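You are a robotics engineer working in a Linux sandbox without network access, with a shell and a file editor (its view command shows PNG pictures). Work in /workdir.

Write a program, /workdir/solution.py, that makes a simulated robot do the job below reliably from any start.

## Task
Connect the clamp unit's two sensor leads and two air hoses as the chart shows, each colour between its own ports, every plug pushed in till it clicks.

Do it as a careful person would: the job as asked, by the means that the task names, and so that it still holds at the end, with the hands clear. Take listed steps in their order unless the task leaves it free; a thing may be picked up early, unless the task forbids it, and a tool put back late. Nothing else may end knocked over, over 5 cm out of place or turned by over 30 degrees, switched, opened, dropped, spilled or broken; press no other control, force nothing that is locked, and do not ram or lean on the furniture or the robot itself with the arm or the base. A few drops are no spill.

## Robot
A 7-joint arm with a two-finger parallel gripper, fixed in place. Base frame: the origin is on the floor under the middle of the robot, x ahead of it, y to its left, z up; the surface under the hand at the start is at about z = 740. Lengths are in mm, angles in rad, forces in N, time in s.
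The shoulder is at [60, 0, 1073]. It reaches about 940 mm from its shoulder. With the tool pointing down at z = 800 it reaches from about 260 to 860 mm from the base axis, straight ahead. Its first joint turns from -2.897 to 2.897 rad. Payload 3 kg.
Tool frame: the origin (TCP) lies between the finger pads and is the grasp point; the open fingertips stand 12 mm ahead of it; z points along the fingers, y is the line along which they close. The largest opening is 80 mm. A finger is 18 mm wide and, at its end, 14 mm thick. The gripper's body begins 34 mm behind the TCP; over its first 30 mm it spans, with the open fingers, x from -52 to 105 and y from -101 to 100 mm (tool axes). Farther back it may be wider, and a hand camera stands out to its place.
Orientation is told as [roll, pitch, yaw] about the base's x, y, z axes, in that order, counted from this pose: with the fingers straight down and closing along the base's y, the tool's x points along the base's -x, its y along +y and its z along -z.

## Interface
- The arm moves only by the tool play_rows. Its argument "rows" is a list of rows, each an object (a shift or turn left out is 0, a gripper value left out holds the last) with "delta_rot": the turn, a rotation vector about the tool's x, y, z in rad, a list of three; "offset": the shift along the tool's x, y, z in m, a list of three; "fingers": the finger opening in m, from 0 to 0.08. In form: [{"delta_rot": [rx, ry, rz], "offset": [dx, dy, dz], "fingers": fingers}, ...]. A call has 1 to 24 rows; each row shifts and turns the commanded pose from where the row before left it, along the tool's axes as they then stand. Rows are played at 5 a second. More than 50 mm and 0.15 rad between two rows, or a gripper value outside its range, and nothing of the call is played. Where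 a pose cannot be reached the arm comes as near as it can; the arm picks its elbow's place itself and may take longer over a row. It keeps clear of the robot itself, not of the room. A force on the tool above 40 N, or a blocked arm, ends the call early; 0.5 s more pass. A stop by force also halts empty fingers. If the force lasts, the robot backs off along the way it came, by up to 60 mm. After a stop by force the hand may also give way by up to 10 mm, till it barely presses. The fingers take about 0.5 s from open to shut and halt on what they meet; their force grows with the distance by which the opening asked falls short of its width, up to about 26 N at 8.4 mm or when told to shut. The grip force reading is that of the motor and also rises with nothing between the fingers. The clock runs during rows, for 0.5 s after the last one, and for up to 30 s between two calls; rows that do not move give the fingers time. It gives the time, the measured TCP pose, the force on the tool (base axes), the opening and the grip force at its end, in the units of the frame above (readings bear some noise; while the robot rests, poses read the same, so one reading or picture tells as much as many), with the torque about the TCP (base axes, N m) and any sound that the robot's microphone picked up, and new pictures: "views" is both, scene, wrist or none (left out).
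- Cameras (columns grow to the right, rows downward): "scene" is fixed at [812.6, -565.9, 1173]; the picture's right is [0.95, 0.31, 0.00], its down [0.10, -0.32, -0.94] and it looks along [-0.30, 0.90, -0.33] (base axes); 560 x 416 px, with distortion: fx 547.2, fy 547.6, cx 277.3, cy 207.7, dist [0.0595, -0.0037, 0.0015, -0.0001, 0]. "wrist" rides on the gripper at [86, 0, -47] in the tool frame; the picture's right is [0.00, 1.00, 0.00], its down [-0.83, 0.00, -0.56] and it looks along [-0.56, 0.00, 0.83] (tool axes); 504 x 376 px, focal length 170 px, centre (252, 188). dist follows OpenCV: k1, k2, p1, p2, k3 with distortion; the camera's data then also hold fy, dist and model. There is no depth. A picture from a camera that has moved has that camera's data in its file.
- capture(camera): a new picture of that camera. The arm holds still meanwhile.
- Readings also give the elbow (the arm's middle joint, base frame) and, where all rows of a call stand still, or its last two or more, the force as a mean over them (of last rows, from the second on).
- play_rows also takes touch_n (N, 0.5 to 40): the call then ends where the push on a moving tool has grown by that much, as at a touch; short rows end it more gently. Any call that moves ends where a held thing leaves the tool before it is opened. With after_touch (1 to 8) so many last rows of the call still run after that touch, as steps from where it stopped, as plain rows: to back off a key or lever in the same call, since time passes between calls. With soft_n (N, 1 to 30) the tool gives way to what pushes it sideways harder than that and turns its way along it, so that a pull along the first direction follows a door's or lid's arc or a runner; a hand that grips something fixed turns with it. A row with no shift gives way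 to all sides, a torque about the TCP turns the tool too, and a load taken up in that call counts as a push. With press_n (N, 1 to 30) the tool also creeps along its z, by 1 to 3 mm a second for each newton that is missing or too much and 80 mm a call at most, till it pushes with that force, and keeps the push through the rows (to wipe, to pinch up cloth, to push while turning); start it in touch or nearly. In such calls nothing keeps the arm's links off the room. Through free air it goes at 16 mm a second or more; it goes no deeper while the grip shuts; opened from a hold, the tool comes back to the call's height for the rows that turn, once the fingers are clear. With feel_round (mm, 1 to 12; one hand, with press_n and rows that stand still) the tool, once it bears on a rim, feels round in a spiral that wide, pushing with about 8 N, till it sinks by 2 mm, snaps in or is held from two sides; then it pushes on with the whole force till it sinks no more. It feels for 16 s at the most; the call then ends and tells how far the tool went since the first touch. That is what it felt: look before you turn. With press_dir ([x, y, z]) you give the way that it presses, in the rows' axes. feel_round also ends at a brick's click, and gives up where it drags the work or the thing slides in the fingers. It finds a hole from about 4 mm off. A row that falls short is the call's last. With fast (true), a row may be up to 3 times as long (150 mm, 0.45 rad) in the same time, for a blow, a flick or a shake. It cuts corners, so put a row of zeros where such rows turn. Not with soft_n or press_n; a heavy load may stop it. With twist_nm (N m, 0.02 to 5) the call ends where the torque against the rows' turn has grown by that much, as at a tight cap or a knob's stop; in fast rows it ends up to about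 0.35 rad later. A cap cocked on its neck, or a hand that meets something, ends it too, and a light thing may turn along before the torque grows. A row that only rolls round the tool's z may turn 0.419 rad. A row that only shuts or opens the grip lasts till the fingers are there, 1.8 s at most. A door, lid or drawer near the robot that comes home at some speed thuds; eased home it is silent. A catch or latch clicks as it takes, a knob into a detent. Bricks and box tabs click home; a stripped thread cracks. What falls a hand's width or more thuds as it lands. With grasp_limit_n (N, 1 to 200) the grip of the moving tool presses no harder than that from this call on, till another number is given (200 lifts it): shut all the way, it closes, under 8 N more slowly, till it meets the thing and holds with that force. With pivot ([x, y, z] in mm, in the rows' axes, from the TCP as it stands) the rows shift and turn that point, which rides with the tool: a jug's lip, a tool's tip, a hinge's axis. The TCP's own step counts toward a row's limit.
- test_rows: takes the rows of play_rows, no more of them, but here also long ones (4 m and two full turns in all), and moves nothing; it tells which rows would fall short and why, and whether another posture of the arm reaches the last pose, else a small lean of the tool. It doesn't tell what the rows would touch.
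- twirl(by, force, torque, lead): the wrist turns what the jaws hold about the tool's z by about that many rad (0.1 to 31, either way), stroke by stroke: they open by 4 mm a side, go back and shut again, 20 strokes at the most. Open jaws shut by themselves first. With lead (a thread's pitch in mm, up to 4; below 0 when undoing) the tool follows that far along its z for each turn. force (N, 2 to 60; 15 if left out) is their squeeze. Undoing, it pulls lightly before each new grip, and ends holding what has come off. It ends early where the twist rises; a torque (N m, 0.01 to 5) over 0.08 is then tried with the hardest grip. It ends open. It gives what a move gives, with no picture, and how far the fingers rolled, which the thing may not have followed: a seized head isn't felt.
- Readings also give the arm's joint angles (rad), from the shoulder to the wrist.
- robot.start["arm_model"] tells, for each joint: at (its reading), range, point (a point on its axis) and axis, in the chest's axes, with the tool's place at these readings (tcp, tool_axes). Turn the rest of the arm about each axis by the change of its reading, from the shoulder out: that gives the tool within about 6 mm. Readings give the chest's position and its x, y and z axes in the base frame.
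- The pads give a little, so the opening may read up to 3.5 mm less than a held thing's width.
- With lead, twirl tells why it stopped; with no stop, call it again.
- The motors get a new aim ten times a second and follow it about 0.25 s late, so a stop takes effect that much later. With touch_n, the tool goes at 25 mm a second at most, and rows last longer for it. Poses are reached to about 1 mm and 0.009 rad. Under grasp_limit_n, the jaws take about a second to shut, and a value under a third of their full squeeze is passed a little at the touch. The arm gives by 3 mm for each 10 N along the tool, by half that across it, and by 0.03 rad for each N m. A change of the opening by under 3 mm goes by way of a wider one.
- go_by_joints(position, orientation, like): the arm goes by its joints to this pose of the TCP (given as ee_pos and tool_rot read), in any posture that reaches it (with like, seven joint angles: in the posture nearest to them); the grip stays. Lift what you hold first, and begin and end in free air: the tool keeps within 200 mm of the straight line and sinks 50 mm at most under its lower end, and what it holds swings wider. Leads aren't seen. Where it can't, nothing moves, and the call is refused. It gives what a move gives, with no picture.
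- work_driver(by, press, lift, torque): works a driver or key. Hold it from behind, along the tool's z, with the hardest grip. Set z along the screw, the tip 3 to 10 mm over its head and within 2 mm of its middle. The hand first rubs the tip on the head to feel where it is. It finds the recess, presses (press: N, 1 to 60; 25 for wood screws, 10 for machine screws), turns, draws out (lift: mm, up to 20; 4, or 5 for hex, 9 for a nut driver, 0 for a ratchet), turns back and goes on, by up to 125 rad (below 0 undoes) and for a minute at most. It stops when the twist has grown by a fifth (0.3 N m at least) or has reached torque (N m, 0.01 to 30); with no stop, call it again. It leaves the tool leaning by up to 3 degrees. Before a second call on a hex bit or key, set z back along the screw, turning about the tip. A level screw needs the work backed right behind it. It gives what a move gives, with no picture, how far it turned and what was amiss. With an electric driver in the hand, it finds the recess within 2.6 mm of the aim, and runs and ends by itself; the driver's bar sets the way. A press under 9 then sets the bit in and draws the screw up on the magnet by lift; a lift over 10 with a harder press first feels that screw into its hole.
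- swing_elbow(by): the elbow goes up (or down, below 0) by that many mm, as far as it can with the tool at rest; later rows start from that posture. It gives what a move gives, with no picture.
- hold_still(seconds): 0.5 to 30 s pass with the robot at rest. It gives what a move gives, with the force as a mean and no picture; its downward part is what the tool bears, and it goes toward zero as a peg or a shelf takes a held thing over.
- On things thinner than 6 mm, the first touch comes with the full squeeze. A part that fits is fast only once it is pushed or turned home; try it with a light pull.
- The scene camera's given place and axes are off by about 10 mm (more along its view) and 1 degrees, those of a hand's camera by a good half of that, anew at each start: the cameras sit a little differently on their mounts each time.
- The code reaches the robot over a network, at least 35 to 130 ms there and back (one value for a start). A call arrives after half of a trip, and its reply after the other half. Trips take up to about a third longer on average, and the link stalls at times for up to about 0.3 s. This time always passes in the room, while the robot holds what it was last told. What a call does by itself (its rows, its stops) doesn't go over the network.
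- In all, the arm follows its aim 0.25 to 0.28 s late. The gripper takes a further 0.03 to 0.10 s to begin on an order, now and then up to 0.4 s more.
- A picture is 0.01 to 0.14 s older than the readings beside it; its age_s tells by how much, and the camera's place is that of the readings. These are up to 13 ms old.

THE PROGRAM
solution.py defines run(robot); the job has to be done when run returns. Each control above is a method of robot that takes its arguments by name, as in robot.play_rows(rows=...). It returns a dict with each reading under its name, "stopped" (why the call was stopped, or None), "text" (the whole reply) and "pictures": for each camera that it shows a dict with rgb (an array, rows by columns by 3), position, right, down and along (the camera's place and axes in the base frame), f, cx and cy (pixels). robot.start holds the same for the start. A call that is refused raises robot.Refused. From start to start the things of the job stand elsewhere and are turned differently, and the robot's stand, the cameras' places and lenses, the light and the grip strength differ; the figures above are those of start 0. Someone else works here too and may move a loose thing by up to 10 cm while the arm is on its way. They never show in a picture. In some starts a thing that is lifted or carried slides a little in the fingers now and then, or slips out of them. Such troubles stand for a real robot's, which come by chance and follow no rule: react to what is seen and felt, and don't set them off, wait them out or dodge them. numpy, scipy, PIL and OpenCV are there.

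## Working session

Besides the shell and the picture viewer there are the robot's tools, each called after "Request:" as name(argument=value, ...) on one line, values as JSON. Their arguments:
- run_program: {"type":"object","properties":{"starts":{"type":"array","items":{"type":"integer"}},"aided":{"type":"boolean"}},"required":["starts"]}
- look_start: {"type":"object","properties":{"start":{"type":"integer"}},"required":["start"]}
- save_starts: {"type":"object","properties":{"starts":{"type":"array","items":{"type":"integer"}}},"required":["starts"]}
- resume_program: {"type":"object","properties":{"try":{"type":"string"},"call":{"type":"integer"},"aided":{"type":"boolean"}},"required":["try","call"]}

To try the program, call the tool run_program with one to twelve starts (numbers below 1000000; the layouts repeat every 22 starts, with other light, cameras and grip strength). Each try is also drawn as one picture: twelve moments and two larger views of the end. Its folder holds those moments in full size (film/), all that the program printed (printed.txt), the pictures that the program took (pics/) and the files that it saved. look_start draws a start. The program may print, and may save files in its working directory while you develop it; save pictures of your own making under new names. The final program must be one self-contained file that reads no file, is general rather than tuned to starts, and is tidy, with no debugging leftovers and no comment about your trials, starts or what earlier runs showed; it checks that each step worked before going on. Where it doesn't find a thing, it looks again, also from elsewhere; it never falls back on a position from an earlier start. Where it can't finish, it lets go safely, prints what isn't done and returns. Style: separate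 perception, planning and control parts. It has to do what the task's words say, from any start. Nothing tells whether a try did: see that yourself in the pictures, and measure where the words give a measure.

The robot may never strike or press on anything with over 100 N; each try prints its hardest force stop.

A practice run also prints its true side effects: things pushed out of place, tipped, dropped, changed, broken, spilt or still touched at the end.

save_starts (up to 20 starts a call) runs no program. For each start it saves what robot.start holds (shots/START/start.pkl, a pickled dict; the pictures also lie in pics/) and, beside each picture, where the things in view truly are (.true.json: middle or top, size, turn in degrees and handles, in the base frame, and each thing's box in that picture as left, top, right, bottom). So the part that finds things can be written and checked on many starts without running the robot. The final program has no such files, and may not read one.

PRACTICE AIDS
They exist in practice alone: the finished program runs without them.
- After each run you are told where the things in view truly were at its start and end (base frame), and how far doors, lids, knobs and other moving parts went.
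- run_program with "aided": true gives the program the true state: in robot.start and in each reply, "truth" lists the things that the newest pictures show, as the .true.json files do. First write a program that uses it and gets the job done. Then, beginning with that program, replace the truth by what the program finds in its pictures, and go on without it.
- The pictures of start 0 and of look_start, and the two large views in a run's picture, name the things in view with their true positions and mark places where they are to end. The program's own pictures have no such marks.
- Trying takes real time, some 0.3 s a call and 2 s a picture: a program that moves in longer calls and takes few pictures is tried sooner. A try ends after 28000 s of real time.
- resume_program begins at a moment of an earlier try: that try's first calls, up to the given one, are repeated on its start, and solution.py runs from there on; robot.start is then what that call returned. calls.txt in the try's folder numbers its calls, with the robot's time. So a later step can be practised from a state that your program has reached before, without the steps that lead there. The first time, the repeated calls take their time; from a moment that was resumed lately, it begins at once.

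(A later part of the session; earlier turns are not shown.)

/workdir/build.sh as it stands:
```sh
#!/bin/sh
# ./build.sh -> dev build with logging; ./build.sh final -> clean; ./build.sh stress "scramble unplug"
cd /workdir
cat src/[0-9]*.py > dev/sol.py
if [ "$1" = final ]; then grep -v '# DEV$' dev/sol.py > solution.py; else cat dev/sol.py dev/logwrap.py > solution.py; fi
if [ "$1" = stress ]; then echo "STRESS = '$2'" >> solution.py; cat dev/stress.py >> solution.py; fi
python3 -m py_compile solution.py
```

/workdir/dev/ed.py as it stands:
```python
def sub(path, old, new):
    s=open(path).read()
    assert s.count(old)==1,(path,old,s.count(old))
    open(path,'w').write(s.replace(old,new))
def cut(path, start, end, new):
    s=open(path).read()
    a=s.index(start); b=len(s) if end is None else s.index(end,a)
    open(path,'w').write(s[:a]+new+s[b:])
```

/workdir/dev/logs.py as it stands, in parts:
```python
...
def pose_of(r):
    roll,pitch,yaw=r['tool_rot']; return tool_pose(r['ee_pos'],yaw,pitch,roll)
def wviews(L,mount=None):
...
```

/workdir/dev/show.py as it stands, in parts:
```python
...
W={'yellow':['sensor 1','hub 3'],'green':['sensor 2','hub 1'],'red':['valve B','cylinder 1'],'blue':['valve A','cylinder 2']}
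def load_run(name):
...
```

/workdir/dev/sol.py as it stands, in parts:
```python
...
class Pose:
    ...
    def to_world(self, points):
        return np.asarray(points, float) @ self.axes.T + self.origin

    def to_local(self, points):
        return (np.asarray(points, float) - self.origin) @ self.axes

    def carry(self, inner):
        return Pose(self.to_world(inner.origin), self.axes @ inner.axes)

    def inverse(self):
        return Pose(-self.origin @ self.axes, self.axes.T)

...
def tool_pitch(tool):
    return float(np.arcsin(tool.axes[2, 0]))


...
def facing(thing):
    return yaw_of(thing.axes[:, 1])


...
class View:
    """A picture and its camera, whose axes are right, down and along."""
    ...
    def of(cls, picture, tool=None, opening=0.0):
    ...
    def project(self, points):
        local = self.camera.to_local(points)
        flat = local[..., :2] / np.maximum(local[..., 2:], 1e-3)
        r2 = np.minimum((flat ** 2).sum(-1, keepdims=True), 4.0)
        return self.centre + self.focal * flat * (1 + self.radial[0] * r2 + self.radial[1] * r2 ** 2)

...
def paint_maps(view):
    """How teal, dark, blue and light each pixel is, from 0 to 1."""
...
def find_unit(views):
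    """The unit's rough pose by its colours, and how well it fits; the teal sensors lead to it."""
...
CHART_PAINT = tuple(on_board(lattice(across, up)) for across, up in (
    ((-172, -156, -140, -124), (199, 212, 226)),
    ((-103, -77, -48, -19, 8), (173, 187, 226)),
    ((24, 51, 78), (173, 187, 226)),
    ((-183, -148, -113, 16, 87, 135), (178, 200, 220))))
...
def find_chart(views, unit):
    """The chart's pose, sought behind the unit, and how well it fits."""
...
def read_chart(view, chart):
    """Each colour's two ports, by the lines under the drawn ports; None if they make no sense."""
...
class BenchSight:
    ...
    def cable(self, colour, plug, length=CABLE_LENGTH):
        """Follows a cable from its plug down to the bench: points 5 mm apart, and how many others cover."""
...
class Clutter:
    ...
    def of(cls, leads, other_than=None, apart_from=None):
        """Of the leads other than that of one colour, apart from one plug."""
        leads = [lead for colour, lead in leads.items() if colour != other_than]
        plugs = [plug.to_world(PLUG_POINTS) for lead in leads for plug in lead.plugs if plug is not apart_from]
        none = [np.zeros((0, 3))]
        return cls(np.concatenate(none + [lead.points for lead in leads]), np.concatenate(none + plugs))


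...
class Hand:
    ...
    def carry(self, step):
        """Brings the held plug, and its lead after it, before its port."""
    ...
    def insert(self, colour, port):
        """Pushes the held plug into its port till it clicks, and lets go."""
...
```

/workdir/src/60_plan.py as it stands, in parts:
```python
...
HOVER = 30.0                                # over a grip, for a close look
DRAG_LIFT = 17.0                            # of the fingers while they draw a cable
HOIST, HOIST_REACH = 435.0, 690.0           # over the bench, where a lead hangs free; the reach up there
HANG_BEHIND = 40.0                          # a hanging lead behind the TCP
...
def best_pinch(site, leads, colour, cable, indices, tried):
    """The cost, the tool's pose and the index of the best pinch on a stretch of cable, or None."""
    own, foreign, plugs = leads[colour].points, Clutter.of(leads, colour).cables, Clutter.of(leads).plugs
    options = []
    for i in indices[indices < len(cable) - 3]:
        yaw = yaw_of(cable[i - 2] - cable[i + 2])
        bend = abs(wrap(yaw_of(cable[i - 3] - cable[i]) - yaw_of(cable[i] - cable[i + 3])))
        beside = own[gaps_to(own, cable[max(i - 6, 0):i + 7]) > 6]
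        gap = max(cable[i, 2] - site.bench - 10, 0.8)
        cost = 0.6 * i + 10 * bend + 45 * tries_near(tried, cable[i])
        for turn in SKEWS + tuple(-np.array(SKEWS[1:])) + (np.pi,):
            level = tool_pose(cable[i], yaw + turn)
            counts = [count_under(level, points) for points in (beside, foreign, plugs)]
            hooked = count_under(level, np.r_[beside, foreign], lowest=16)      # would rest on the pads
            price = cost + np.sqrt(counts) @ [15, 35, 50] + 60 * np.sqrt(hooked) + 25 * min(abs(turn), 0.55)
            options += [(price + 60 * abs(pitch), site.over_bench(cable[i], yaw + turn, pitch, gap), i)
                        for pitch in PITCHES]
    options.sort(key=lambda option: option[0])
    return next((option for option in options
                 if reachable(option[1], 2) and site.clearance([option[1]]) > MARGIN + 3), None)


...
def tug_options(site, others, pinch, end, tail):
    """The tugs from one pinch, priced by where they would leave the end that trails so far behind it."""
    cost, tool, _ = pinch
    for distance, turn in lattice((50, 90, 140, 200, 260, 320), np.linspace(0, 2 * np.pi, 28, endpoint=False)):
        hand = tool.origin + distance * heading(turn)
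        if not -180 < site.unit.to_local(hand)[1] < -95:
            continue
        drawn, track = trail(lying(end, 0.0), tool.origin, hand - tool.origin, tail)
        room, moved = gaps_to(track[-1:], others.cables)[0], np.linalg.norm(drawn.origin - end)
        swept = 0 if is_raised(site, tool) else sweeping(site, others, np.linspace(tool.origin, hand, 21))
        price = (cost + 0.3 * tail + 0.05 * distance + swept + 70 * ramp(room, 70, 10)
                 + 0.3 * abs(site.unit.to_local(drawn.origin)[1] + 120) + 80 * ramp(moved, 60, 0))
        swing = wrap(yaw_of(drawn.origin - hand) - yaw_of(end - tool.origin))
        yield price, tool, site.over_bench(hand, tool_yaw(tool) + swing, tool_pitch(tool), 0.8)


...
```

View /workdir/v/a.png

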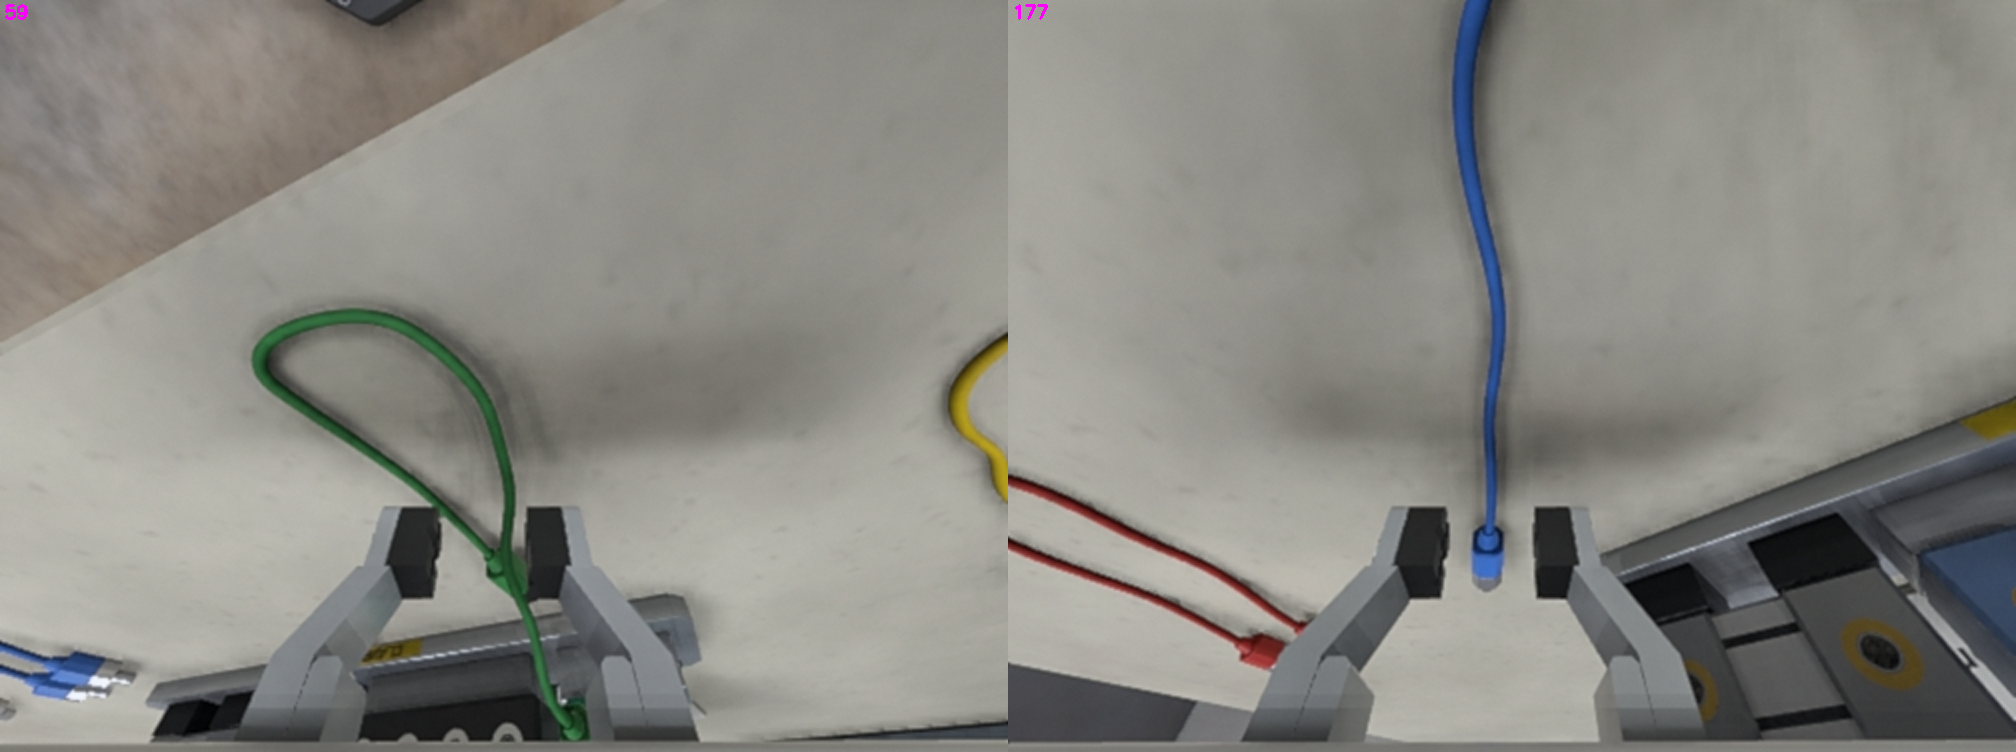

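```bash
cd /workdir/dev && python3 - <<'E'
from ed import sub
p='/workdir/src/60_plan.py'
sub(p,"DRAG_LIFT = 17.0                            # of the fingers while they draw a cable\n","PINCH_GAP = 1.3                             # under the fingertips as they pinch a cable on the bench\nDRAG_LIFT = 17.0                            # of the fingers while they draw a cable\n")
sub(p,"gap = max(cable[i, 2] - site.bench - 10, 0.8)","gap = max(cable[i, 2] - site.bench - 10, PINCH_GAP)")
sub(p,"tool_pitch(tool), 0.8)","tool_pitch(tool), PINCH_GAP)")
E
cat /workdir/src/40_chart.py; python3 - <<'E'
import sys; sys.path.insert(0,'/workdir/dev')
from show import *
import glob,os,re
for d in sorted(glob.glob('/workdir/runs/023_*')):
    n=os.path.basename(d); L,K,m,site=load_run(n)
    print(n, site.chart.origin.round(0), round(np.degrees(facing(site.chart)),1), site.unit.to_local(site.chart.origin).round(0), re.findall(r'chart score=(\S+)',open(d+'/notes.txt').read()))
E
ls /workdir/runs/023_start55
```

```text
# ------------------------------------------------------------------------- the wiring chart

def on_board(points):
    """From (across, up the board) to the chart's axes."""
    across, up = np.moveaxis(np.asarray(points, float), -1, 0)
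    return np.stack([across, up * np.sin(CHART_LEAN), up * np.cos(CHART_LEAN)], -1)


CHART_PAINT = tuple(on_board(lattice(across, up)) for across, up in (
    ((-172, -156, -140, -124), (199, 212, 226)),
    ((-103, -77, -48, -19, 8), (173, 187, 226)),
    ((24, 51, 78), (173, 187, 226)),
    ((-183, -148, -113, 16, 87, 135), (178, 200, 220))))
CHART_DOTS = {name: 0.955 * x - 165.0 for name, x in PORTS.items()}
CHART_LINES = np.arange(146.0, 162.0, 3.0)      # under the drawn blocks, where the lines run


def colour_maps(rgb, white):
    """For each lead's colour, how strongly each pixel has it; 1 is as at a plug's outline."""
    hue, saturation, value = cv2.split(cv2.cvtColor((rgb / white).astype(np.float32), cv2.COLOR_RGB2HSV))
    saturation = saturation * ramp(value, 0.08, 0.22)
    return {colour: (ramp(np.abs((hue - own + 180) % 360 - 180), 30, 18) * saturation / edge).astype(np.float32)
            for colour, (own, edge) in LEAD_COLOURS.items()}


def find_chart(views, unit):
    """The chart's pose, sought behind the unit, and how well it fits."""
    bench = unit.origin[2] - PORT_HEIGHT
    painted = [(view, paint_maps(view)) for view in views]
    around = np.r_[unit.to_world([UNIT_MIDDLE, 170, 0])[:2], facing(unit)]
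    score, place = best_place(painted, CHART_PAINT, bench, around,
                              [(260, 10, 0.6, 0.075), (14, 2, 0.08, 0.02), (3, 1, 0.02, 0.005)])
    return score, standing([place[0], place[1], bench], place[2])


def read_chart(view, chart):
    """Each colour's two ports, by the lines under the drawn ports; None if they make no sense."""
    paper = view.sample(view.rgb, chart.to_world(on_board(lattice(np.arange(-190, 190, 4), CHART_LINES)))[None])
    maps = colour_maps(view.rgb, np.maximum(np.percentile(paper[0], 70, axis=0), 1.0))
    wiring = {colour: [] for colour in LEAD_COLOURS}
    for name, dot in CHART_DOTS.items():
        strip = on_board(lattice(CHART_LINES, dot + np.arange(-8.0, 9.0))[:, ::-1])
        strip = chart.to_world(strip).reshape(len(CHART_LINES), -1, 3)
        shares = {colour: np.median(view.sample(image, strip).max(1)) for colour, image in maps.items()}
        colour = max(shares, key=shares.get)
        if shares[colour] > 0.7:
            wiring[colour].append(name)
    if all(len(ports) == 2 and is_air_port(ports[0]) == is_air_port(ports[1]) for ports in wiring.values()):
        return wiring
    return None


023_start54 [530. 691. 740.] 30.1 [ 15. 178. -52.] ['1.00']
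023_start55 [691. 402. 740.] 39.7 [232. 188. -52.] ['0.50']
023_start56 [588. 545. 740.] 55.9 [108. 166. -52.] ['1.00']
023_start57 [653. 447. 740.] 52.8 [174. 143. -52.] ['1.00']
023_start58 [698. 442. 740.] 53.0 [209. 121. -52.] ['0.99']
023_start59 [629. 441. 740.] 54.2 [161. 122. -52.] ['1.00']
023_start60 [670. 529. 740.] 59.4 [228. 163. -52.] ['1.00']
023_start61 [648. 359. 740.] 40.9 [232. 127. -52.] ['1.00']
023_start62 [669. 513. 740.] 47.1 [188. 151. -52.] ['1.00']
023_start63 [589. 660. 740.] 41.4 [128. 198. -52.] ['1.00']
023_start67 [613. 424. 740.] 28.6 [211. 148. -52.] ['1.00']
calls.txt
film
film.png
kept.pkl
log.pkl
notes.txt
pics
printed.txt
solution.py
```

```bash
cd /workdir/dev && cat ../src/30_unit.py | sed -n 1,80p; grep -n chart /workdir/runs/023_start55/notes.txt; python3 show.py p 023_start55 "[11,12]" 2 2; grep -h 'chart score' /workdir/runs/0{19,20,21,22}_*/notes.txt | awk '{print $3}' | sort | uniq -c
```

```text
# -------------------------------------------------------------------------- the clamp unit

UNIT_PAINT = (                          # places that are teal, dark, blue and light
    [(x, y, 19) for x in (0, 34) for y in (4, 22, 34)],
    [(x, y, 28) for x in (70, 93, 123, 153, 178) for y in (6, 28)] + [(227, 30, 44)],
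    [(200, 6, 28), (227, 6, 28), (252, 6, 28), (200, 25, 28), (252, 25, 28), (227, 0, 0)],
    [(x, -35, -52) for x in (20, 90, 160, 230, 300)] + [(315, 20, 20)])
RING_RADII = {False: (5.4, 9.0), True: (4.6, 8.4)}      # white and brass
RING_REACH = 10.5


def paint_maps(view):
    """How teal, dark, blue and light each pixel is, from 0 to 1."""
    smooth = cv2.GaussianBlur(view.rgb, (0, 0), 0.8)
    red, green, blue = cv2.split(smooth)
    value = smooth.max(2) + 8
    level = value / np.percentile(value, 80)
    teal = (ramp((green - red) / value, 0.25, 0.45) * ramp((blue - red) / value, 0.08, 0.22)
            * ramp((green - blue) / value, 0.0, 0.08))
    bluish = ramp((blue - red) / value, 0.1, 0.25) * ramp((blue - green) / value, 0.02, 0.12)
    plain = (1 - teal) * (1 - bluish)
    return teal, ramp(level, 0.5, 0.35) * plain, bluish, ramp(level, 0.5, 0.7) * plain


def place_points(places, height, points):
    """Points of a standing thing at each of many places (x, y, yaw): places by points by 3."""
    x, y, z = np.asarray(points, float).T
    cos, sin = np.cos(places[:, 2:]), np.sin(places[:, 2:])
    return np.stack([places[:, :1] + x * sin + y * cos, places[:, 1:2] - x * cos + y * sin,
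                     np.broadcast_to(height + z, (len(places), len(x)))], -1)


def paint_score(painted, paint, places, height):
    """How well the views' colours agree with a painted thing at each place; 1 is full."""
    total = np.zeros(len(places))
    for view, maps in painted:
        shares = []
        for points, image in zip(paint, maps):
            pixels = view.project(place_points(places, height, points))
            inside = view.shows(pixels)
            column, row = np.moveaxis(np.where(inside[..., None], pixels + 0.5, 0).astype(int), -1, 0)
            shares.append((image[row, column] * inside).mean(1))
        teal, dark, blue, light = shares
        total += (teal * dark + dark * blue + teal * blue) / 3 * (0.5 + 0.5 * light)
    return total / len(painted)


def best_place(painted, paint, height, around, spans):
    """Searches ever finer grids (reach, step, turn, turn's step) for a painted thing."""
    score = 0.0
    for reach, step, turn, turn_step in spans:
        shifts = np.arange(-reach, reach + step / 2, step)
        places = around + lattice(shifts, shifts, np.arange(-turn, turn + turn_step / 2, turn_step))
        scores = paint_score(painted, paint, places, height)
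        score = scores.max()
        around = places[scores > 0.98 * score - 1e-9].mean(0) if step < 5 else places[scores.argmax()]
    return score, around


def find_unit(views):
    """The unit's rough pose by its colours, and how well it fits; the teal sensors lead to it."""
    height = BENCH_HEIGHT + PORT_HEIGHT
    painted = [(view, paint_maps(view)) for view in views]
    best = (0.0, None)
    for view, maps in painted:
        _, _, stats, middles = cv2.connectedComponentsWithStats((maps[0] > 0.5).astype(np.uint8))
        for area, middle in zip(stats[1:, cv2.CC_STAT_AREA], middles[1:]):
            seed = view.on_plane(middle, UP * (height + 13))
            if area < 8 or view.rays(middle)[2] > -0.1 or np.linalg.norm(seed[:2]) > 1200:
                continue
            score, place = best_place(painted, UNIT_PAINT, height, np.r_[seed[:2], yaw_of(seed)],
                                      [(50, 10, 1.6, 0.07), (10, 2, 0.07, 0.0175)])
            if score > best[0]:
                best = (score, standing([place[0], place[1], height], place[2]))
    return best


def ring_response(view, frame, across, upward, step, brass):
    """How much each place of a frame's x-z plane looks like the middle of a port's ring."""
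    reach = np.ceil(RING_REACH / step) * step
2:11 chart score=0.50 read=True
      1 score=0.70
      1 score=0.81
      1 score=0.84
      1 score=0.89
      1 score=0.93
      1 score=0.95
      1 score=0.97
      5 score=0.98
      4 score=0.99
     14 score=1.00
```

View /workdir/v/a.png

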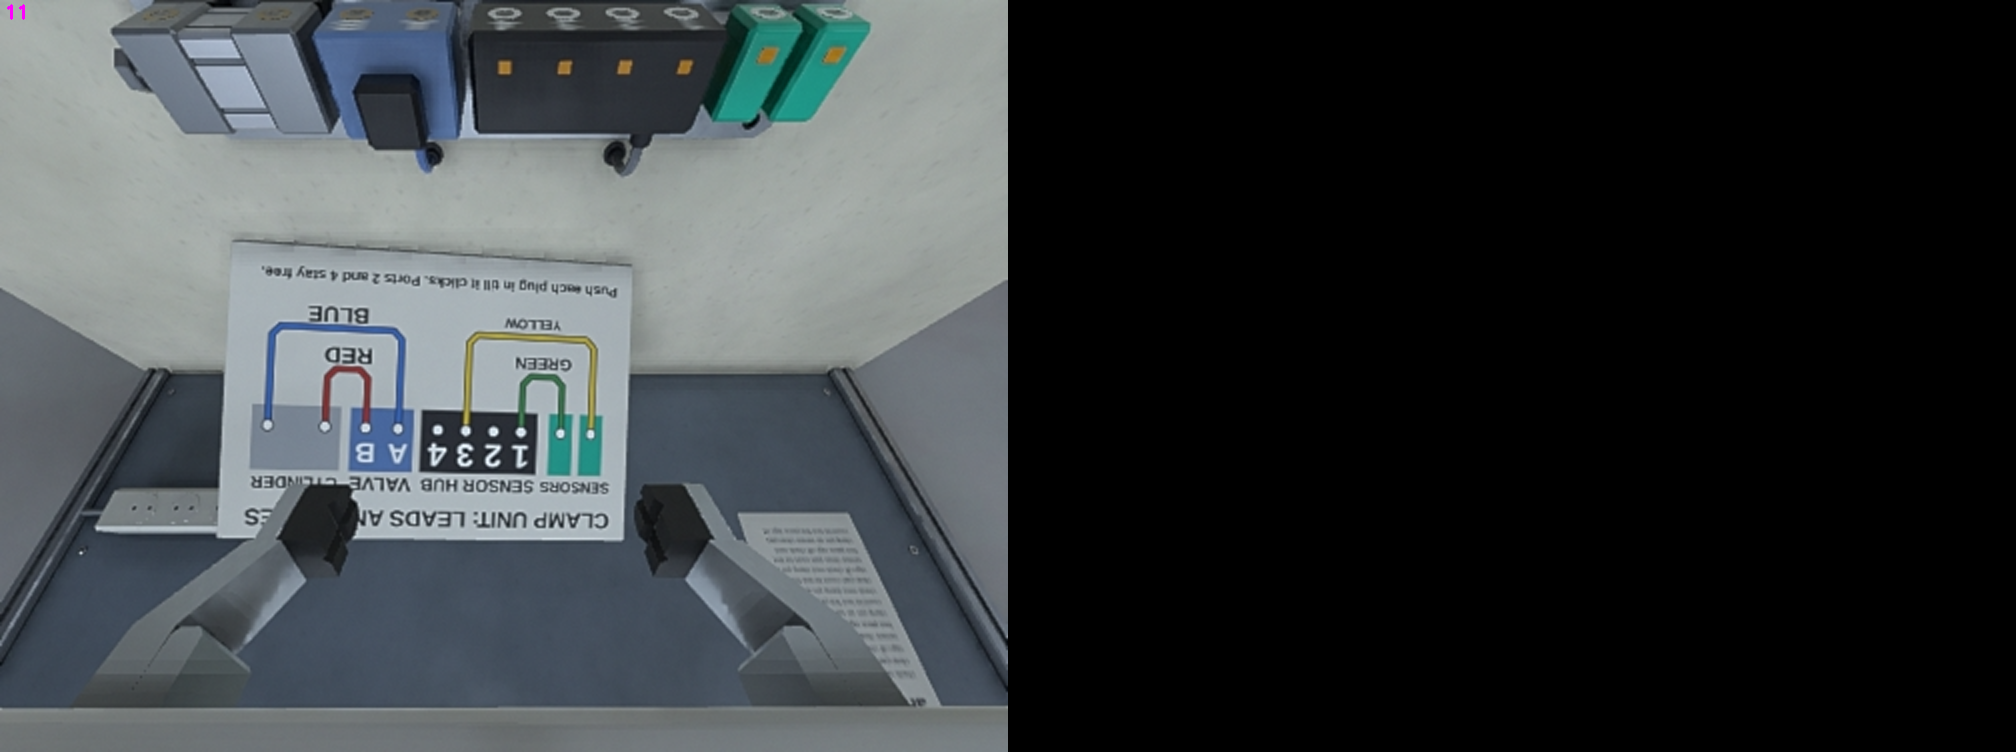

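```bash
cd /workdir/dev && python3 - <<'E'
from show import *
import glob,os
for d in sorted(glob.glob('/workdir/runs/02[13]_*')):
    n=os.path.basename(d)
    L,K,m,site=load_run(n)
    vs=[v for v in wviews(L,m) if 'survey_chart' in L[v.call][3]]
    v=vs[0]; maps=paint_maps(v)
    out=[]
    for pts,im in zip(CHART_PAINT,maps):
        px=v.project(site.chart.to_world(pts)); c,r=(px+.5).astype(int).T
        out.append((round(float(im[r,c].mean()),2), np.median(v.rgb[r,c],0).astype(int).tolist()))
    print(n,out)
E
```

```text
021_start44 [(1.0, [60, 172, 151]), (0.97, [56, 56, 60]), (1.0, [98, 124, 174]), (1.0, [222, 221, 218])]
021_start45 [(0.98, [48, 152, 129]), (1.0, [49, 50, 52]), (1.0, [87, 112, 153]), (1.0, [194, 200, 192])]
021_start46 [(0.95, [52, 147, 120]), (0.88, [51, 49, 50]), (0.93, [97, 119, 154]), (1.0, [191, 186, 174])]
021_start47 [(1.0, [40, 138, 118]), (1.0, [46, 44, 47]), (1.0, [81, 103, 144]), (1.0, [182, 180, 174])]
021_start48 [(1.0, [31, 128, 112]), (0.96, [37, 40, 43]), (1.0, [74, 101, 147]), (1.0, [158, 164, 162])]
021_start49 [(1.0, [45, 152, 133]), (0.97, [50, 49, 53]), (0.97, [96, 120, 163]), (1.0, [198, 200, 196])]
021_start50 [(1.0, [35, 130, 109]), (1.0, [39, 40, 42]), (0.99, [74, 100, 135]), (1.0, [165, 170, 160])]
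021_start51 [(1.0, [49, 155, 136]), (0.99, [50, 49, 53]), (1.0, [87, 112, 158]), (1.0, [202, 200, 195])]
021_start52 [(1.0, [54, 157, 140]), (0.74, [48, 52, 56]), (1.0, [90, 119, 160]), (0.96, [188, 203, 202])]
021_start53 [(0.99, [54, 150, 124]), (0.98, [47, 48, 48]), (1.0, [89, 118, 156]), (1.0, [196, 207, 194])]
023_start54 [(1.0, [48, 141, 115]), (1.0, [47, 47, 48]), (1.0, [84, 109, 150]), (1.0, [189, 192, 179])]
023_start55 [(0.75, [36, 141, 130]), (0.45, [40, 45, 52]), (1.0, [73, 103, 152]), (0.91, [170, 182, 189])]
023_start56 [(1.0, [43, 140, 123]), (1.0, [41, 41, 44]), (1.0, [75, 98, 140]), (1.0, [168, 174, 175])]
023_start57 [(0.99, [48, 147, 118]), (0.99, [51, 48, 47]), (1.0, [93, 114, 149]), (1.0, [202, 193, 176])]
023_start58 [(1.0, [37, 137, 123]), (0.97, [43, 43, 48]), (1.0, [77, 101, 144]), (0.99, [172, 175, 178])]
023_start59 [(1.0, [36, 132, 108]), (1.0, [45, 44, 44]), (1.0, [81, 106, 144]), (1.0, [174, 173, 161])]
023_start60 [(1.0, [50, 175, 149]), (1.0, [61, 61, 64]), (1.0, [107, 138, 189]), (1.0, [223, 224, 214])]
023_start61 [(1.0, [44, 147, 113]), (1.0, [47, 46, 44]), (1.0, [83, 106, 137]), (1.0, [191, 186, 165])]
023_start62 [(1.0, [40, 147, 128]), (1.0, [47, 49, 53]), (1.0, [86, 115, 165]), (1.0, [188, 194, 190])]
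023_start63 [(1.0, [38, 135, 120]), (0.99, [44, 44, 49]), (1.0, [79, 106, 156]), (1.0, [177, 181, 184])]
023_start67 [(1.0, [40, 131, 108]), (1.0, [46, 44, 46]), (1.0, [78, 100, 138]), (1.0, [178, 177, 167])]
```

```bash
cd /workdir/dev && cat logs.py; sed -n 80,163p ../src/30_unit.py; cat ../src/20_view.py; cat logwrap.py
```

```text
import sys,os,glob,pickle,cv2,numpy as np
sys.path.insert(0,'/workdir/dev')
import sol
from sol import *
from tools import save,up,grid,label
def readlog(path):
    if not path.endswith('.pkl'): path=f'/workdir/runs/{path}/log.pkl'
    L=pickle.load(open(path,'rb'))
    for e in L:
        r=e[2]
        for k,p in (r.get('pictures') or {}).items(): p['rgb']=cv2.imdecode(p['rgb'],1)
    return L
def pose_of(r):
    roll,pitch,yaw=r['tool_rot']; return tool_pose(r['ee_pos'],yaw,pitch,roll)
def wviews(L,mount=None):
    out=[]
    for i,e in enumerate(L):
        r=e[2]
        if 'wrist' in (r.get('pictures') or {}) and 'ee_pos' in r:
            v=View.of(r['pictures']['wrist'],pose_of(r),r['grip_width'])
            if mount is not None: v=v.mounted(mount)
            v.__dict__['call']=i; v.__dict__['truth']=r.get('truth'); v.__dict__['stack']=e[3]
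            out.append(v)
    return out
def u8(im): return np.clip(im,0,255).astype(np.uint8)
def calib_log(L,verbose=False):
    V=wviews(L); gm=V[0].tool.inverse().carry(V[0].camera); V=wviews(L,gm)
    sc,unit=find_unit([View.of(L[0][2]['pictures']['scene']),V[1]])
    sl,unit=lock_on_ports(V[2],unit)
    mount,u2,mis,cnt=calibrate(V[2:10],unit,gm)
    if verbose: print(round(sc,2),round(sl,2),unit.origin.round(1),round(mis,3),cnt,u2.origin.round(2),round(facing(u2),4),mount.origin.round(2))
    return mount,u2
def place_of(site, pose):
    x, y, z = site.unit.to_local(pose.origin)
    sign = -1 if pose.axes[2, 2] < -0.5 else 1
    return "(%.0f,%.0f,%.0fd)" % (x, y, np.degrees(wrap(yaw_of(sign * pose.axes[:, 0]) - facing(site.unit))))
sol.note=lambda *a,**k:None
sol.keep=lambda *a,**k:None
    reach = np.ceil(RING_REACH / step) * step
    grid = plane_grid(frame, (across[0] - reach, across[1] + reach),
                      (upward[0] - reach, upward[1] + reach), step)
    patch = view.sample(view.rgb, grid, cv2.INTER_CUBIC)
    signal = patch[..., 0] - patch[..., 2] if brass else patch[..., 0].copy()
    steps = np.arange(-reach, reach + step / 2, step)
    radius = np.hypot(*np.meshgrid(steps, steps))
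    inner, outer = RING_RADII[brass]
    ring = cv2.GaussianBlur(((radius > inner) & (radius < outer)).astype(np.float32), (0, 0), 0.5 / step)
    response = cv2.matchTemplate(signal, ring, cv2.TM_CCOEFF_NORMED,
                                 mask=(radius < RING_REACH).astype(np.float32))
    return np.where(np.abs(response) <= 1.0, response, 0.0).astype(np.float32)


def lock_on_ports(view, unit):
    """Moves a rough pose of the unit so that its row of ports falls on the rings in the view.

    The height is left free, as it takes up the error of a camera not yet calibrated.
    """
    across, upward = (-60.0, 405.0), (-36.0, 36.0)
    shifts = np.arange(-30.0, 31.0, 2.5)
    places = np.r_[unit.origin[:2], facing(unit)] + lattice(shifts, shifts, np.arange(-0.1, 0.101, 0.0125))
    heights = unit.origin[2] + np.arange(-15.0, 16.0, 3.0)
    total = np.zeros((len(heights), len(places)))
    for brass in (False, True):
        response = ring_response(view, unit, across, upward, 1.0, brass)
        response = cv2.GaussianBlur(cv2.dilate(response, np.ones((3, 3))), (0, 0), 0.7)
        ports = [(x, 0, 0) for name, x in PORTS.items() if is_air_port(name) == brass]
        for level, height in enumerate(heights):
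            pixels = view.project(place_points(places, height, ports))
            local = unit.to_local(view.on_plane(pixels, unit.origin, unit.axes[:, 1]))
            total[level] += ndimage.map_coordinates(
                response, [local[..., 2] - upward[0], local[..., 0] - across[0]], order=1).sum(1)
    level, best = np.unravel_index(total.argmax(), total.shape)
    return total.max() / len(PORTS), standing([*places[best, :2], heights[level]], places[best, 2])


def find_rings(view, unit, reach, least=0.85):
    """The pixel of each port whose ring shows whole within some mm of where it is expected."""
    step = 0.3
    reach = round(reach / step) * step
    found = {}
    for name, x in PORTS.items():
        if not view.shows(view.project(unit.to_world([x, 0, 0])), 14):
            continue
        response = ring_response(view, unit, (x - reach, x + reach), (-reach, reach), step, is_air_port(name))
        row, column = np.unravel_index(response.argmax(), response.shape)
        inside = 0 < row < response.shape[0] - 1 and 0 < column < response.shape[1] - 1
        if inside and response[row, column] > least:
            across = column + peak_offset(*response[row, column - 1:column + 2])
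            upward = row + peak_offset(*response[row - 1:row + 2, column])
            found[name] = view.project(unit.to_world([x - reach + across * step, 0, upward * step - reach]))
    return found


def calibrate(views, unit, given_mount):
    """Fits the hand camera's true mount and the unit's pose to the rings seen from many poses.

    Returns the mount, the unit, the misfit in pixels and how many views took part.
    """
    def unpack(x):
        return given_mount.nudged(x[:6]), standing(unit.origin + x[6:9], facing(unit) + x[9])

    def misfits(x, sightings):
        mount, pose = unpack(x)
        return np.concatenate([(view.mounted(mount).project(pose.to_world(ports)) - pixels).ravel()
                               for view, ports, pixels in sightings])

    spread = np.array([6, 6, 6, 0.012, 0.012, 0.012, 30, 30, 10, 0.1])
    x = np.zeros(10)
    for reach, least in ((11.0, 0.8), (6.0, 0.8), (2.5, 0.85)):
        mount, pose = unpack(x)
        sightings = []
        for view in views:
            rings = find_rings(view.mounted(mount), pose, reach, least)
            if rings:
                sightings.append((view, [(PORTS[name], 0, 0) for name in rings], np.array(list(rings.values()))))
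        if not sightings:
            return given_mount, unit, np.inf, 0
        x = least_squares(lambda y: np.r_[misfits(y, sightings), 0.3 * y / spread], x,
                          x_scale=spread, loss="soft_l1", f_scale=0.4).x
    return (*unpack(x), float(np.sqrt(np.mean(misfits(x, sightings) ** 2))), len(sightings))


# ======================================================================================
# Perception
# ======================================================================================

@dataclass
class View:
    """A picture and its camera, whose axes are right, down and along."""
    rgb: np.ndarray
    camera: Pose
    focal: np.ndarray
    centre: np.ndarray
    radial: tuple = (0.0, 0.0)
    tool: Pose = None
    opening: float = 0.0

    @classmethod
    def of(cls, picture, tool=None, opening=0.0):
        axes = np.array([picture["right"], picture["down"], picture["along"]], float).T
        camera = Pose(np.array(picture["position"], float), Rotation.from_matrix(axes).as_matrix())
        dist = picture.get("dist")
        return cls(np.asarray(picture["rgb"], np.float32), camera,
                   np.array([picture["f"], picture.get("fy", picture["f"])], float),
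                   np.array([picture["cx"], picture["cy"]], float),
                   (0.0, 0.0) if dist is None else (dist[0], dist[1]), tool, opening)

    def mounted(self, mount):
        """The same picture, with the camera at this place on the tool."""
        return replace(self, camera=self.tool.carry(mount))

    def project(self, points):
        local = self.camera.to_local(points)
        flat = local[..., :2] / np.maximum(local[..., 2:], 1e-3)
        r2 = np.minimum((flat ** 2).sum(-1, keepdims=True), 4.0)
        return self.centre + self.focal * flat * (1 + self.radial[0] * r2 + self.radial[1] * r2 ** 2)

    def rays(self, pixels):
        flat = (np.asarray(pixels, float) - self.centre) / self.focal
        flat = flat / (1 + self.radial[0] * (flat ** 2).sum(-1, keepdims=True))
        return np.concatenate([flat, np.ones_like(flat[..., :1])], -1) @ self.camera.axes.T

    def on_plane(self, pixels, point, normal=UP):
        rays = self.rays(pixels)
        depth = (point - self.camera.origin) @ normal / (rays @ normal)
        return self.camera.origin + rays * depth[..., None]

    def shows(self, pixels, margin=1.0):
        height, width = self.rgb.shape[:2]
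        return ((pixels >= margin) & (pixels <= np.array([width, height]) - 1 - margin)).all(-1)

    def sample(self, image, points, method=cv2.INTER_LINEAR):
        """The image's values where a two-dimensional array of points shows; 0 outside."""
        pixels = np.clip(self.project(points), -50, 5000).astype(np.float32)
        return cv2.remap(image, pixels, None, method)


def plane_grid(frame, across, upward, step):
    """Points in a frame's x-z plane, as the rows and columns of a picture."""
    x, z = np.meshgrid(np.arange(across[0], across[1] + step / 2, step),
                       np.arange(upward[0], upward[1] + step / 2, step))
    return frame.to_world(np.stack([x, np.zeros_like(x), z], -1))


def peak_offset(before, peak, after):
    bend = before - 2 * peak + after
    return 0.5 * (before - after) / bend if bend < 0 else 0.0




LOG, NOTES, KEPT = [], [], []
def _short(v):
    if isinstance(v, (float, np.floating)): return "%.2f" % v
    if isinstance(v, np.ndarray): return str(np.round(v, 1).tolist()).replace(" ", "")
    return str(v)
def note(what, **kw):
    NOTES.append("%d %s %s" % (len(LOG) - 1, what, " ".join("%s=%s" % (k, _short(v)) for k, v in kw.items())))
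def _plain(v):
    if isinstance(v, Pose): return ("pose", v.origin, v.axes)
    if isinstance(v, (tuple, list)): return [_plain(x) for x in v]
    return v
def keep(what, v):
    KEPT.append((len(LOG) - 1, what, _plain(v)))
def place_of(site, pose):
    x, y, z = site.unit.to_local(pose.origin)
    sign = -1 if pose.axes[2, 2] < -0.5 else 1
    return "(%.0f,%.0f,%.0fd)" % (x, y, np.degrees(wrap(yaw_of(sign * pose.axes[:, 0]) - facing(site.unit))))
_run = run
def run(robot):
    import pickle, traceback, sys, time
    log = LOG
    del LOG[:], NOTES[:], KEPT[:]
    def pack(r):
        r = dict(r)
        if r.get("pictures"):
            r["pictures"] = {k: dict(p, rgb=cv2.imencode(".png", np.asarray(p["rgb"]))[1]) for k, p in r["pictures"].items()}
        return r
    class Proxy:
        start = robot.start
        Refused = robot.Refused
        def __getattr__(self, name):
            def call(**kw):
                f = sys._getframe(1); stack = []
                while f is not None and len(stack) < 7:
                    stack.append(f.f_code.co_name); f = f.f_back
                try:
                    r = getattr(robot, name)(**kw)
                except robot.Refused as e:
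                    log.append((name, kw, {"refused": str(e)}, stack)); raise
                log.append((name, kw, pack(r), stack))
                return r
            return call
    log.append(("start", {}, pack(robot.start), []))
    t0 = time.time()
    try:
        _run(Proxy())
    finally:
        note("end", real=time.time() - t0, cpu=time.process_time(), sim=log[-1][2].get("time"))
        pickle.dump(log, open("log.pkl", "wb"))
        pickle.dump(KEPT, open("kept.pkl", "wb"))
        open("notes.txt", "w").write("\n".join(NOTES) + "\n")
```

```bash
cd /workdir && ./build.sh && cd dev && cat > cast.py <<'E'
from show import *
import glob,os,sys
from dataclasses import replace
def tint(v,g): return replace(v,rgb=np.clip(v.rgb*np.array(g,np.float32),0,255))
def white(v):
    val=v.rgb.min(2); m=(val>np.percentile(val,60))&(v.rgb.max(2)<250); w=np.median(v.rgb[m],0); return w/w[1]
if sys.argv[1]=='w':
  for d in sorted(glob.glob('/workdir/runs/02[13]_*')):
    n=os.path.basename(d); L,K,m,site=load_run(n); V=wviews(L,m)
    sc=View.of(L[0][2]['pictures']['scene'])
    ch=[v for v in V if 'survey_chart' in L[v.call][3]][0]
    print(n,*[white(v)[[0,2]].round(2) for v in (sc,V[0],V[1],V[2],ch)])
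else:
  for n in sys.argv[1:]:
    L,K,m,site=load_run(n); V=wviews(L,m); sc=View.of(L[0][2]['pictures']['scene'])
    gm=View.of(L[0][2]['pictures']['wrist'],pose_of(L[0][2]),80); gm=gm.tool.inverse().carry(gm.camera); G=wviews(L,gm)
    ch=[v for v in V if 'survey_chart' in L[v.call][3]][0]
    for g in ((1,1,1),(.96,1,1.04),(.92,1,1.08),(1.05,1,.95),(1.1,1,.9),(1,1.06,1),(1,.94,1)):
        s1,u=find_unit([tint(sc,g),tint(G[1],g)]); s2,u2=find_unit([tint(G[1],g)])
        s,c=find_chart([tint(ch,g)],site.unit); w=read_chart(tint(ch,g),c)
        print(n,g,'unit %.2f %.0f | %.2f %.0f'%(s1,np.linalg.norm(u.origin-site.unit.origin) if u else -1,s2,np.linalg.norm(u2.origin-site.unit.origin) if u2 else -1),'chart %.2f %.0f'%(s,np.linalg.norm(c.origin-site.chart.origin)), w is not None and {k:sorted(x) for k,x in w.items()}=={k:sorted(x) for k,x in W.items()},flush=True)
E
python3 cast.py w; time python3 cast.py 023_start55 023_start61 021_start52
```

```text
021_start44 [0.97 0.97] [1.04 0.93] [1.04 0.93] [1.03 0.93] [1.03 0.95]
021_start45 [1.04 0.91] [1.02 0.91] [1.02 0.91] [1.03 0.91] [1.02 0.94]
021_start46 [1.08 0.9 ] [1.05 0.88] [1.05 0.88] [1.05 0.89] [1.04 0.91]
021_start47 [1.04 0.92] [1.05 0.92] [1.05 0.91] [1.04 0.92] [1.04 0.92]
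021_start48 [1.01 0.96] [0.98 0.94] [0.99 0.94] [0.99 0.94] [0.98 0.97]
021_start49 [1.06 0.94] [1.04 0.93] [1.05 0.93] [1.04 0.93] [1.03 0.96]
021_start50 [0.98 0.96] [1.01 0.9 ] [1.01 0.9 ] [1.01 0.89] [1.   0.92]
021_start51 [1.04 0.92] [1.05 0.93] [1.04 0.93] [1.05 0.93] [1.04 0.96]
021_start52 [1.01 0.93] [0.97 0.93] [0.97 0.93] [0.97 0.94] [0.97 0.94]
021_start53 [1.   0.88] [1.01 0.93] [1.   0.89] [1.  0.9] [1.  0.9]
023_start54 [0.99 0.94] [1.02 0.89] [1.02 0.89] [1.03 0.89] [1.02 0.89]
023_start55 [1.   1.02] [0.95 0.98] [0.96 0.98] [0.96 0.98] [0.96 0.98]
023_start56 [1.02 0.94] [1.02 0.93] [1.02 0.96] [1.02 0.94] [1.01 0.96]
023_start57 [1.06 0.89] [1.09 0.86] [1.09 0.86] [1.09 0.87] [1.08 0.88]
023_start58 [1.03 0.93] [1.01 0.95] [1.01 0.95] [1.   0.96] [1.   0.97]
023_start59 [1.01 0.9 ] [1.04 0.88] [1.05 0.89] [1.04 0.88] [1.04 0.89]
023_start60 [0.99 0.93] [1.03 0.91] [1.03 0.91] [1.03 0.91] [1.02 0.93]
023_start61 [1.05 0.83] [1.06 0.85] [1.05 0.85] [1.05 0.85] [1.05 0.85]
023_start62 [1.02 0.92] [1.01 0.95] [1.01 0.94] [1.01 0.95] [1.   0.96]
023_start63 [1.01 0.96] [1.03 0.97] [1.03 0.96] [1.02 0.96] [1.01 0.96]
023_start67 [1.   0.96] [1.05 0.9 ] [1.05 0.9 ] [1.05 0.9 ] [1.04 0.91]
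023_start55 (1, 1, 1) unit 0.61 6 | 0.87 9 chart 0.50 0 True
023_start55 (0.96, 1, 1.04) unit 0.40 11 | 0.62 10 chart 0.13 34 False
023_start55 (0.92, 1, 1.08) unit 0.19 25 | 0.32 13 chart 0.09 111 False
023_start55 (1.05, 1, 0.95) unit 0.74 6 | 1.00 7 chart 0.96 3 True
023_start55 (1.1, 1, 0.9) unit 0.71 5 | 1.00 7 chart 1.00 7 True
023_start55 (1, 1.06, 1) unit 0.75 2 | 0.95 8 chart 0.81 1 True
023_start55 (1, 0.94, 1) unit 0.39 13 | 0.61 22 chart 0.18 7 True
023_start61 (1, 1, 1) unit 0.85 8 | 1.00 9 chart 1.00 0 True
023_start61 (0.96, 1, 1.04) unit 0.92 6 | 1.00 9 chart 1.00 1 True
023_start61 (0.92, 1, 1.08) unit 0.96 7 | 1.00 9 chart 1.00 6 True
023_start61 (1.05, 1, 0.95) unit 0.67 10 | 0.91 8 chart 1.00 2 True
023_start61 (1.1, 1, 0.9) unit 0.41 11 | 0.52 9 chart 0.94 2 True
023_start61 (1, 1.06, 1) unit 0.75 8 | 0.96 8 chart 1.00 1 True
023_start61 (1, 0.94, 1) unit 0.85 8 | 1.00 9 chart 0.96 7 True
021_start52 (1, 1, 1) unit 0.64 24 | 1.00 12 chart 0.81 0 True
021_start52 (0.96, 1, 1.04) unit 0.63 24 | 0.92 14 chart 0.49 9 False
021_start52 (0.92, 1, 1.08) unit 0.53 9 | 0.75 21 chart 0.14 20 True
021_start52 (1.05, 1, 0.95) unit 0.61 11 | 1.00 12 chart 0.93 1 True
021_start52 (1.1, 1, 0.9) unit 0.59 11 | 1.00 13 chart 0.84 0 True
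021_start52 (1, 1.06, 1) unit 0.64 10 | 1.00 13 chart 0.91 1 True
021_start52 (1, 0.94, 1) unit 0.62 23 | 0.99 12 chart 0.49 0 True
real	0m27.047s
user	0m25.842s
sys	0m1.432s
```

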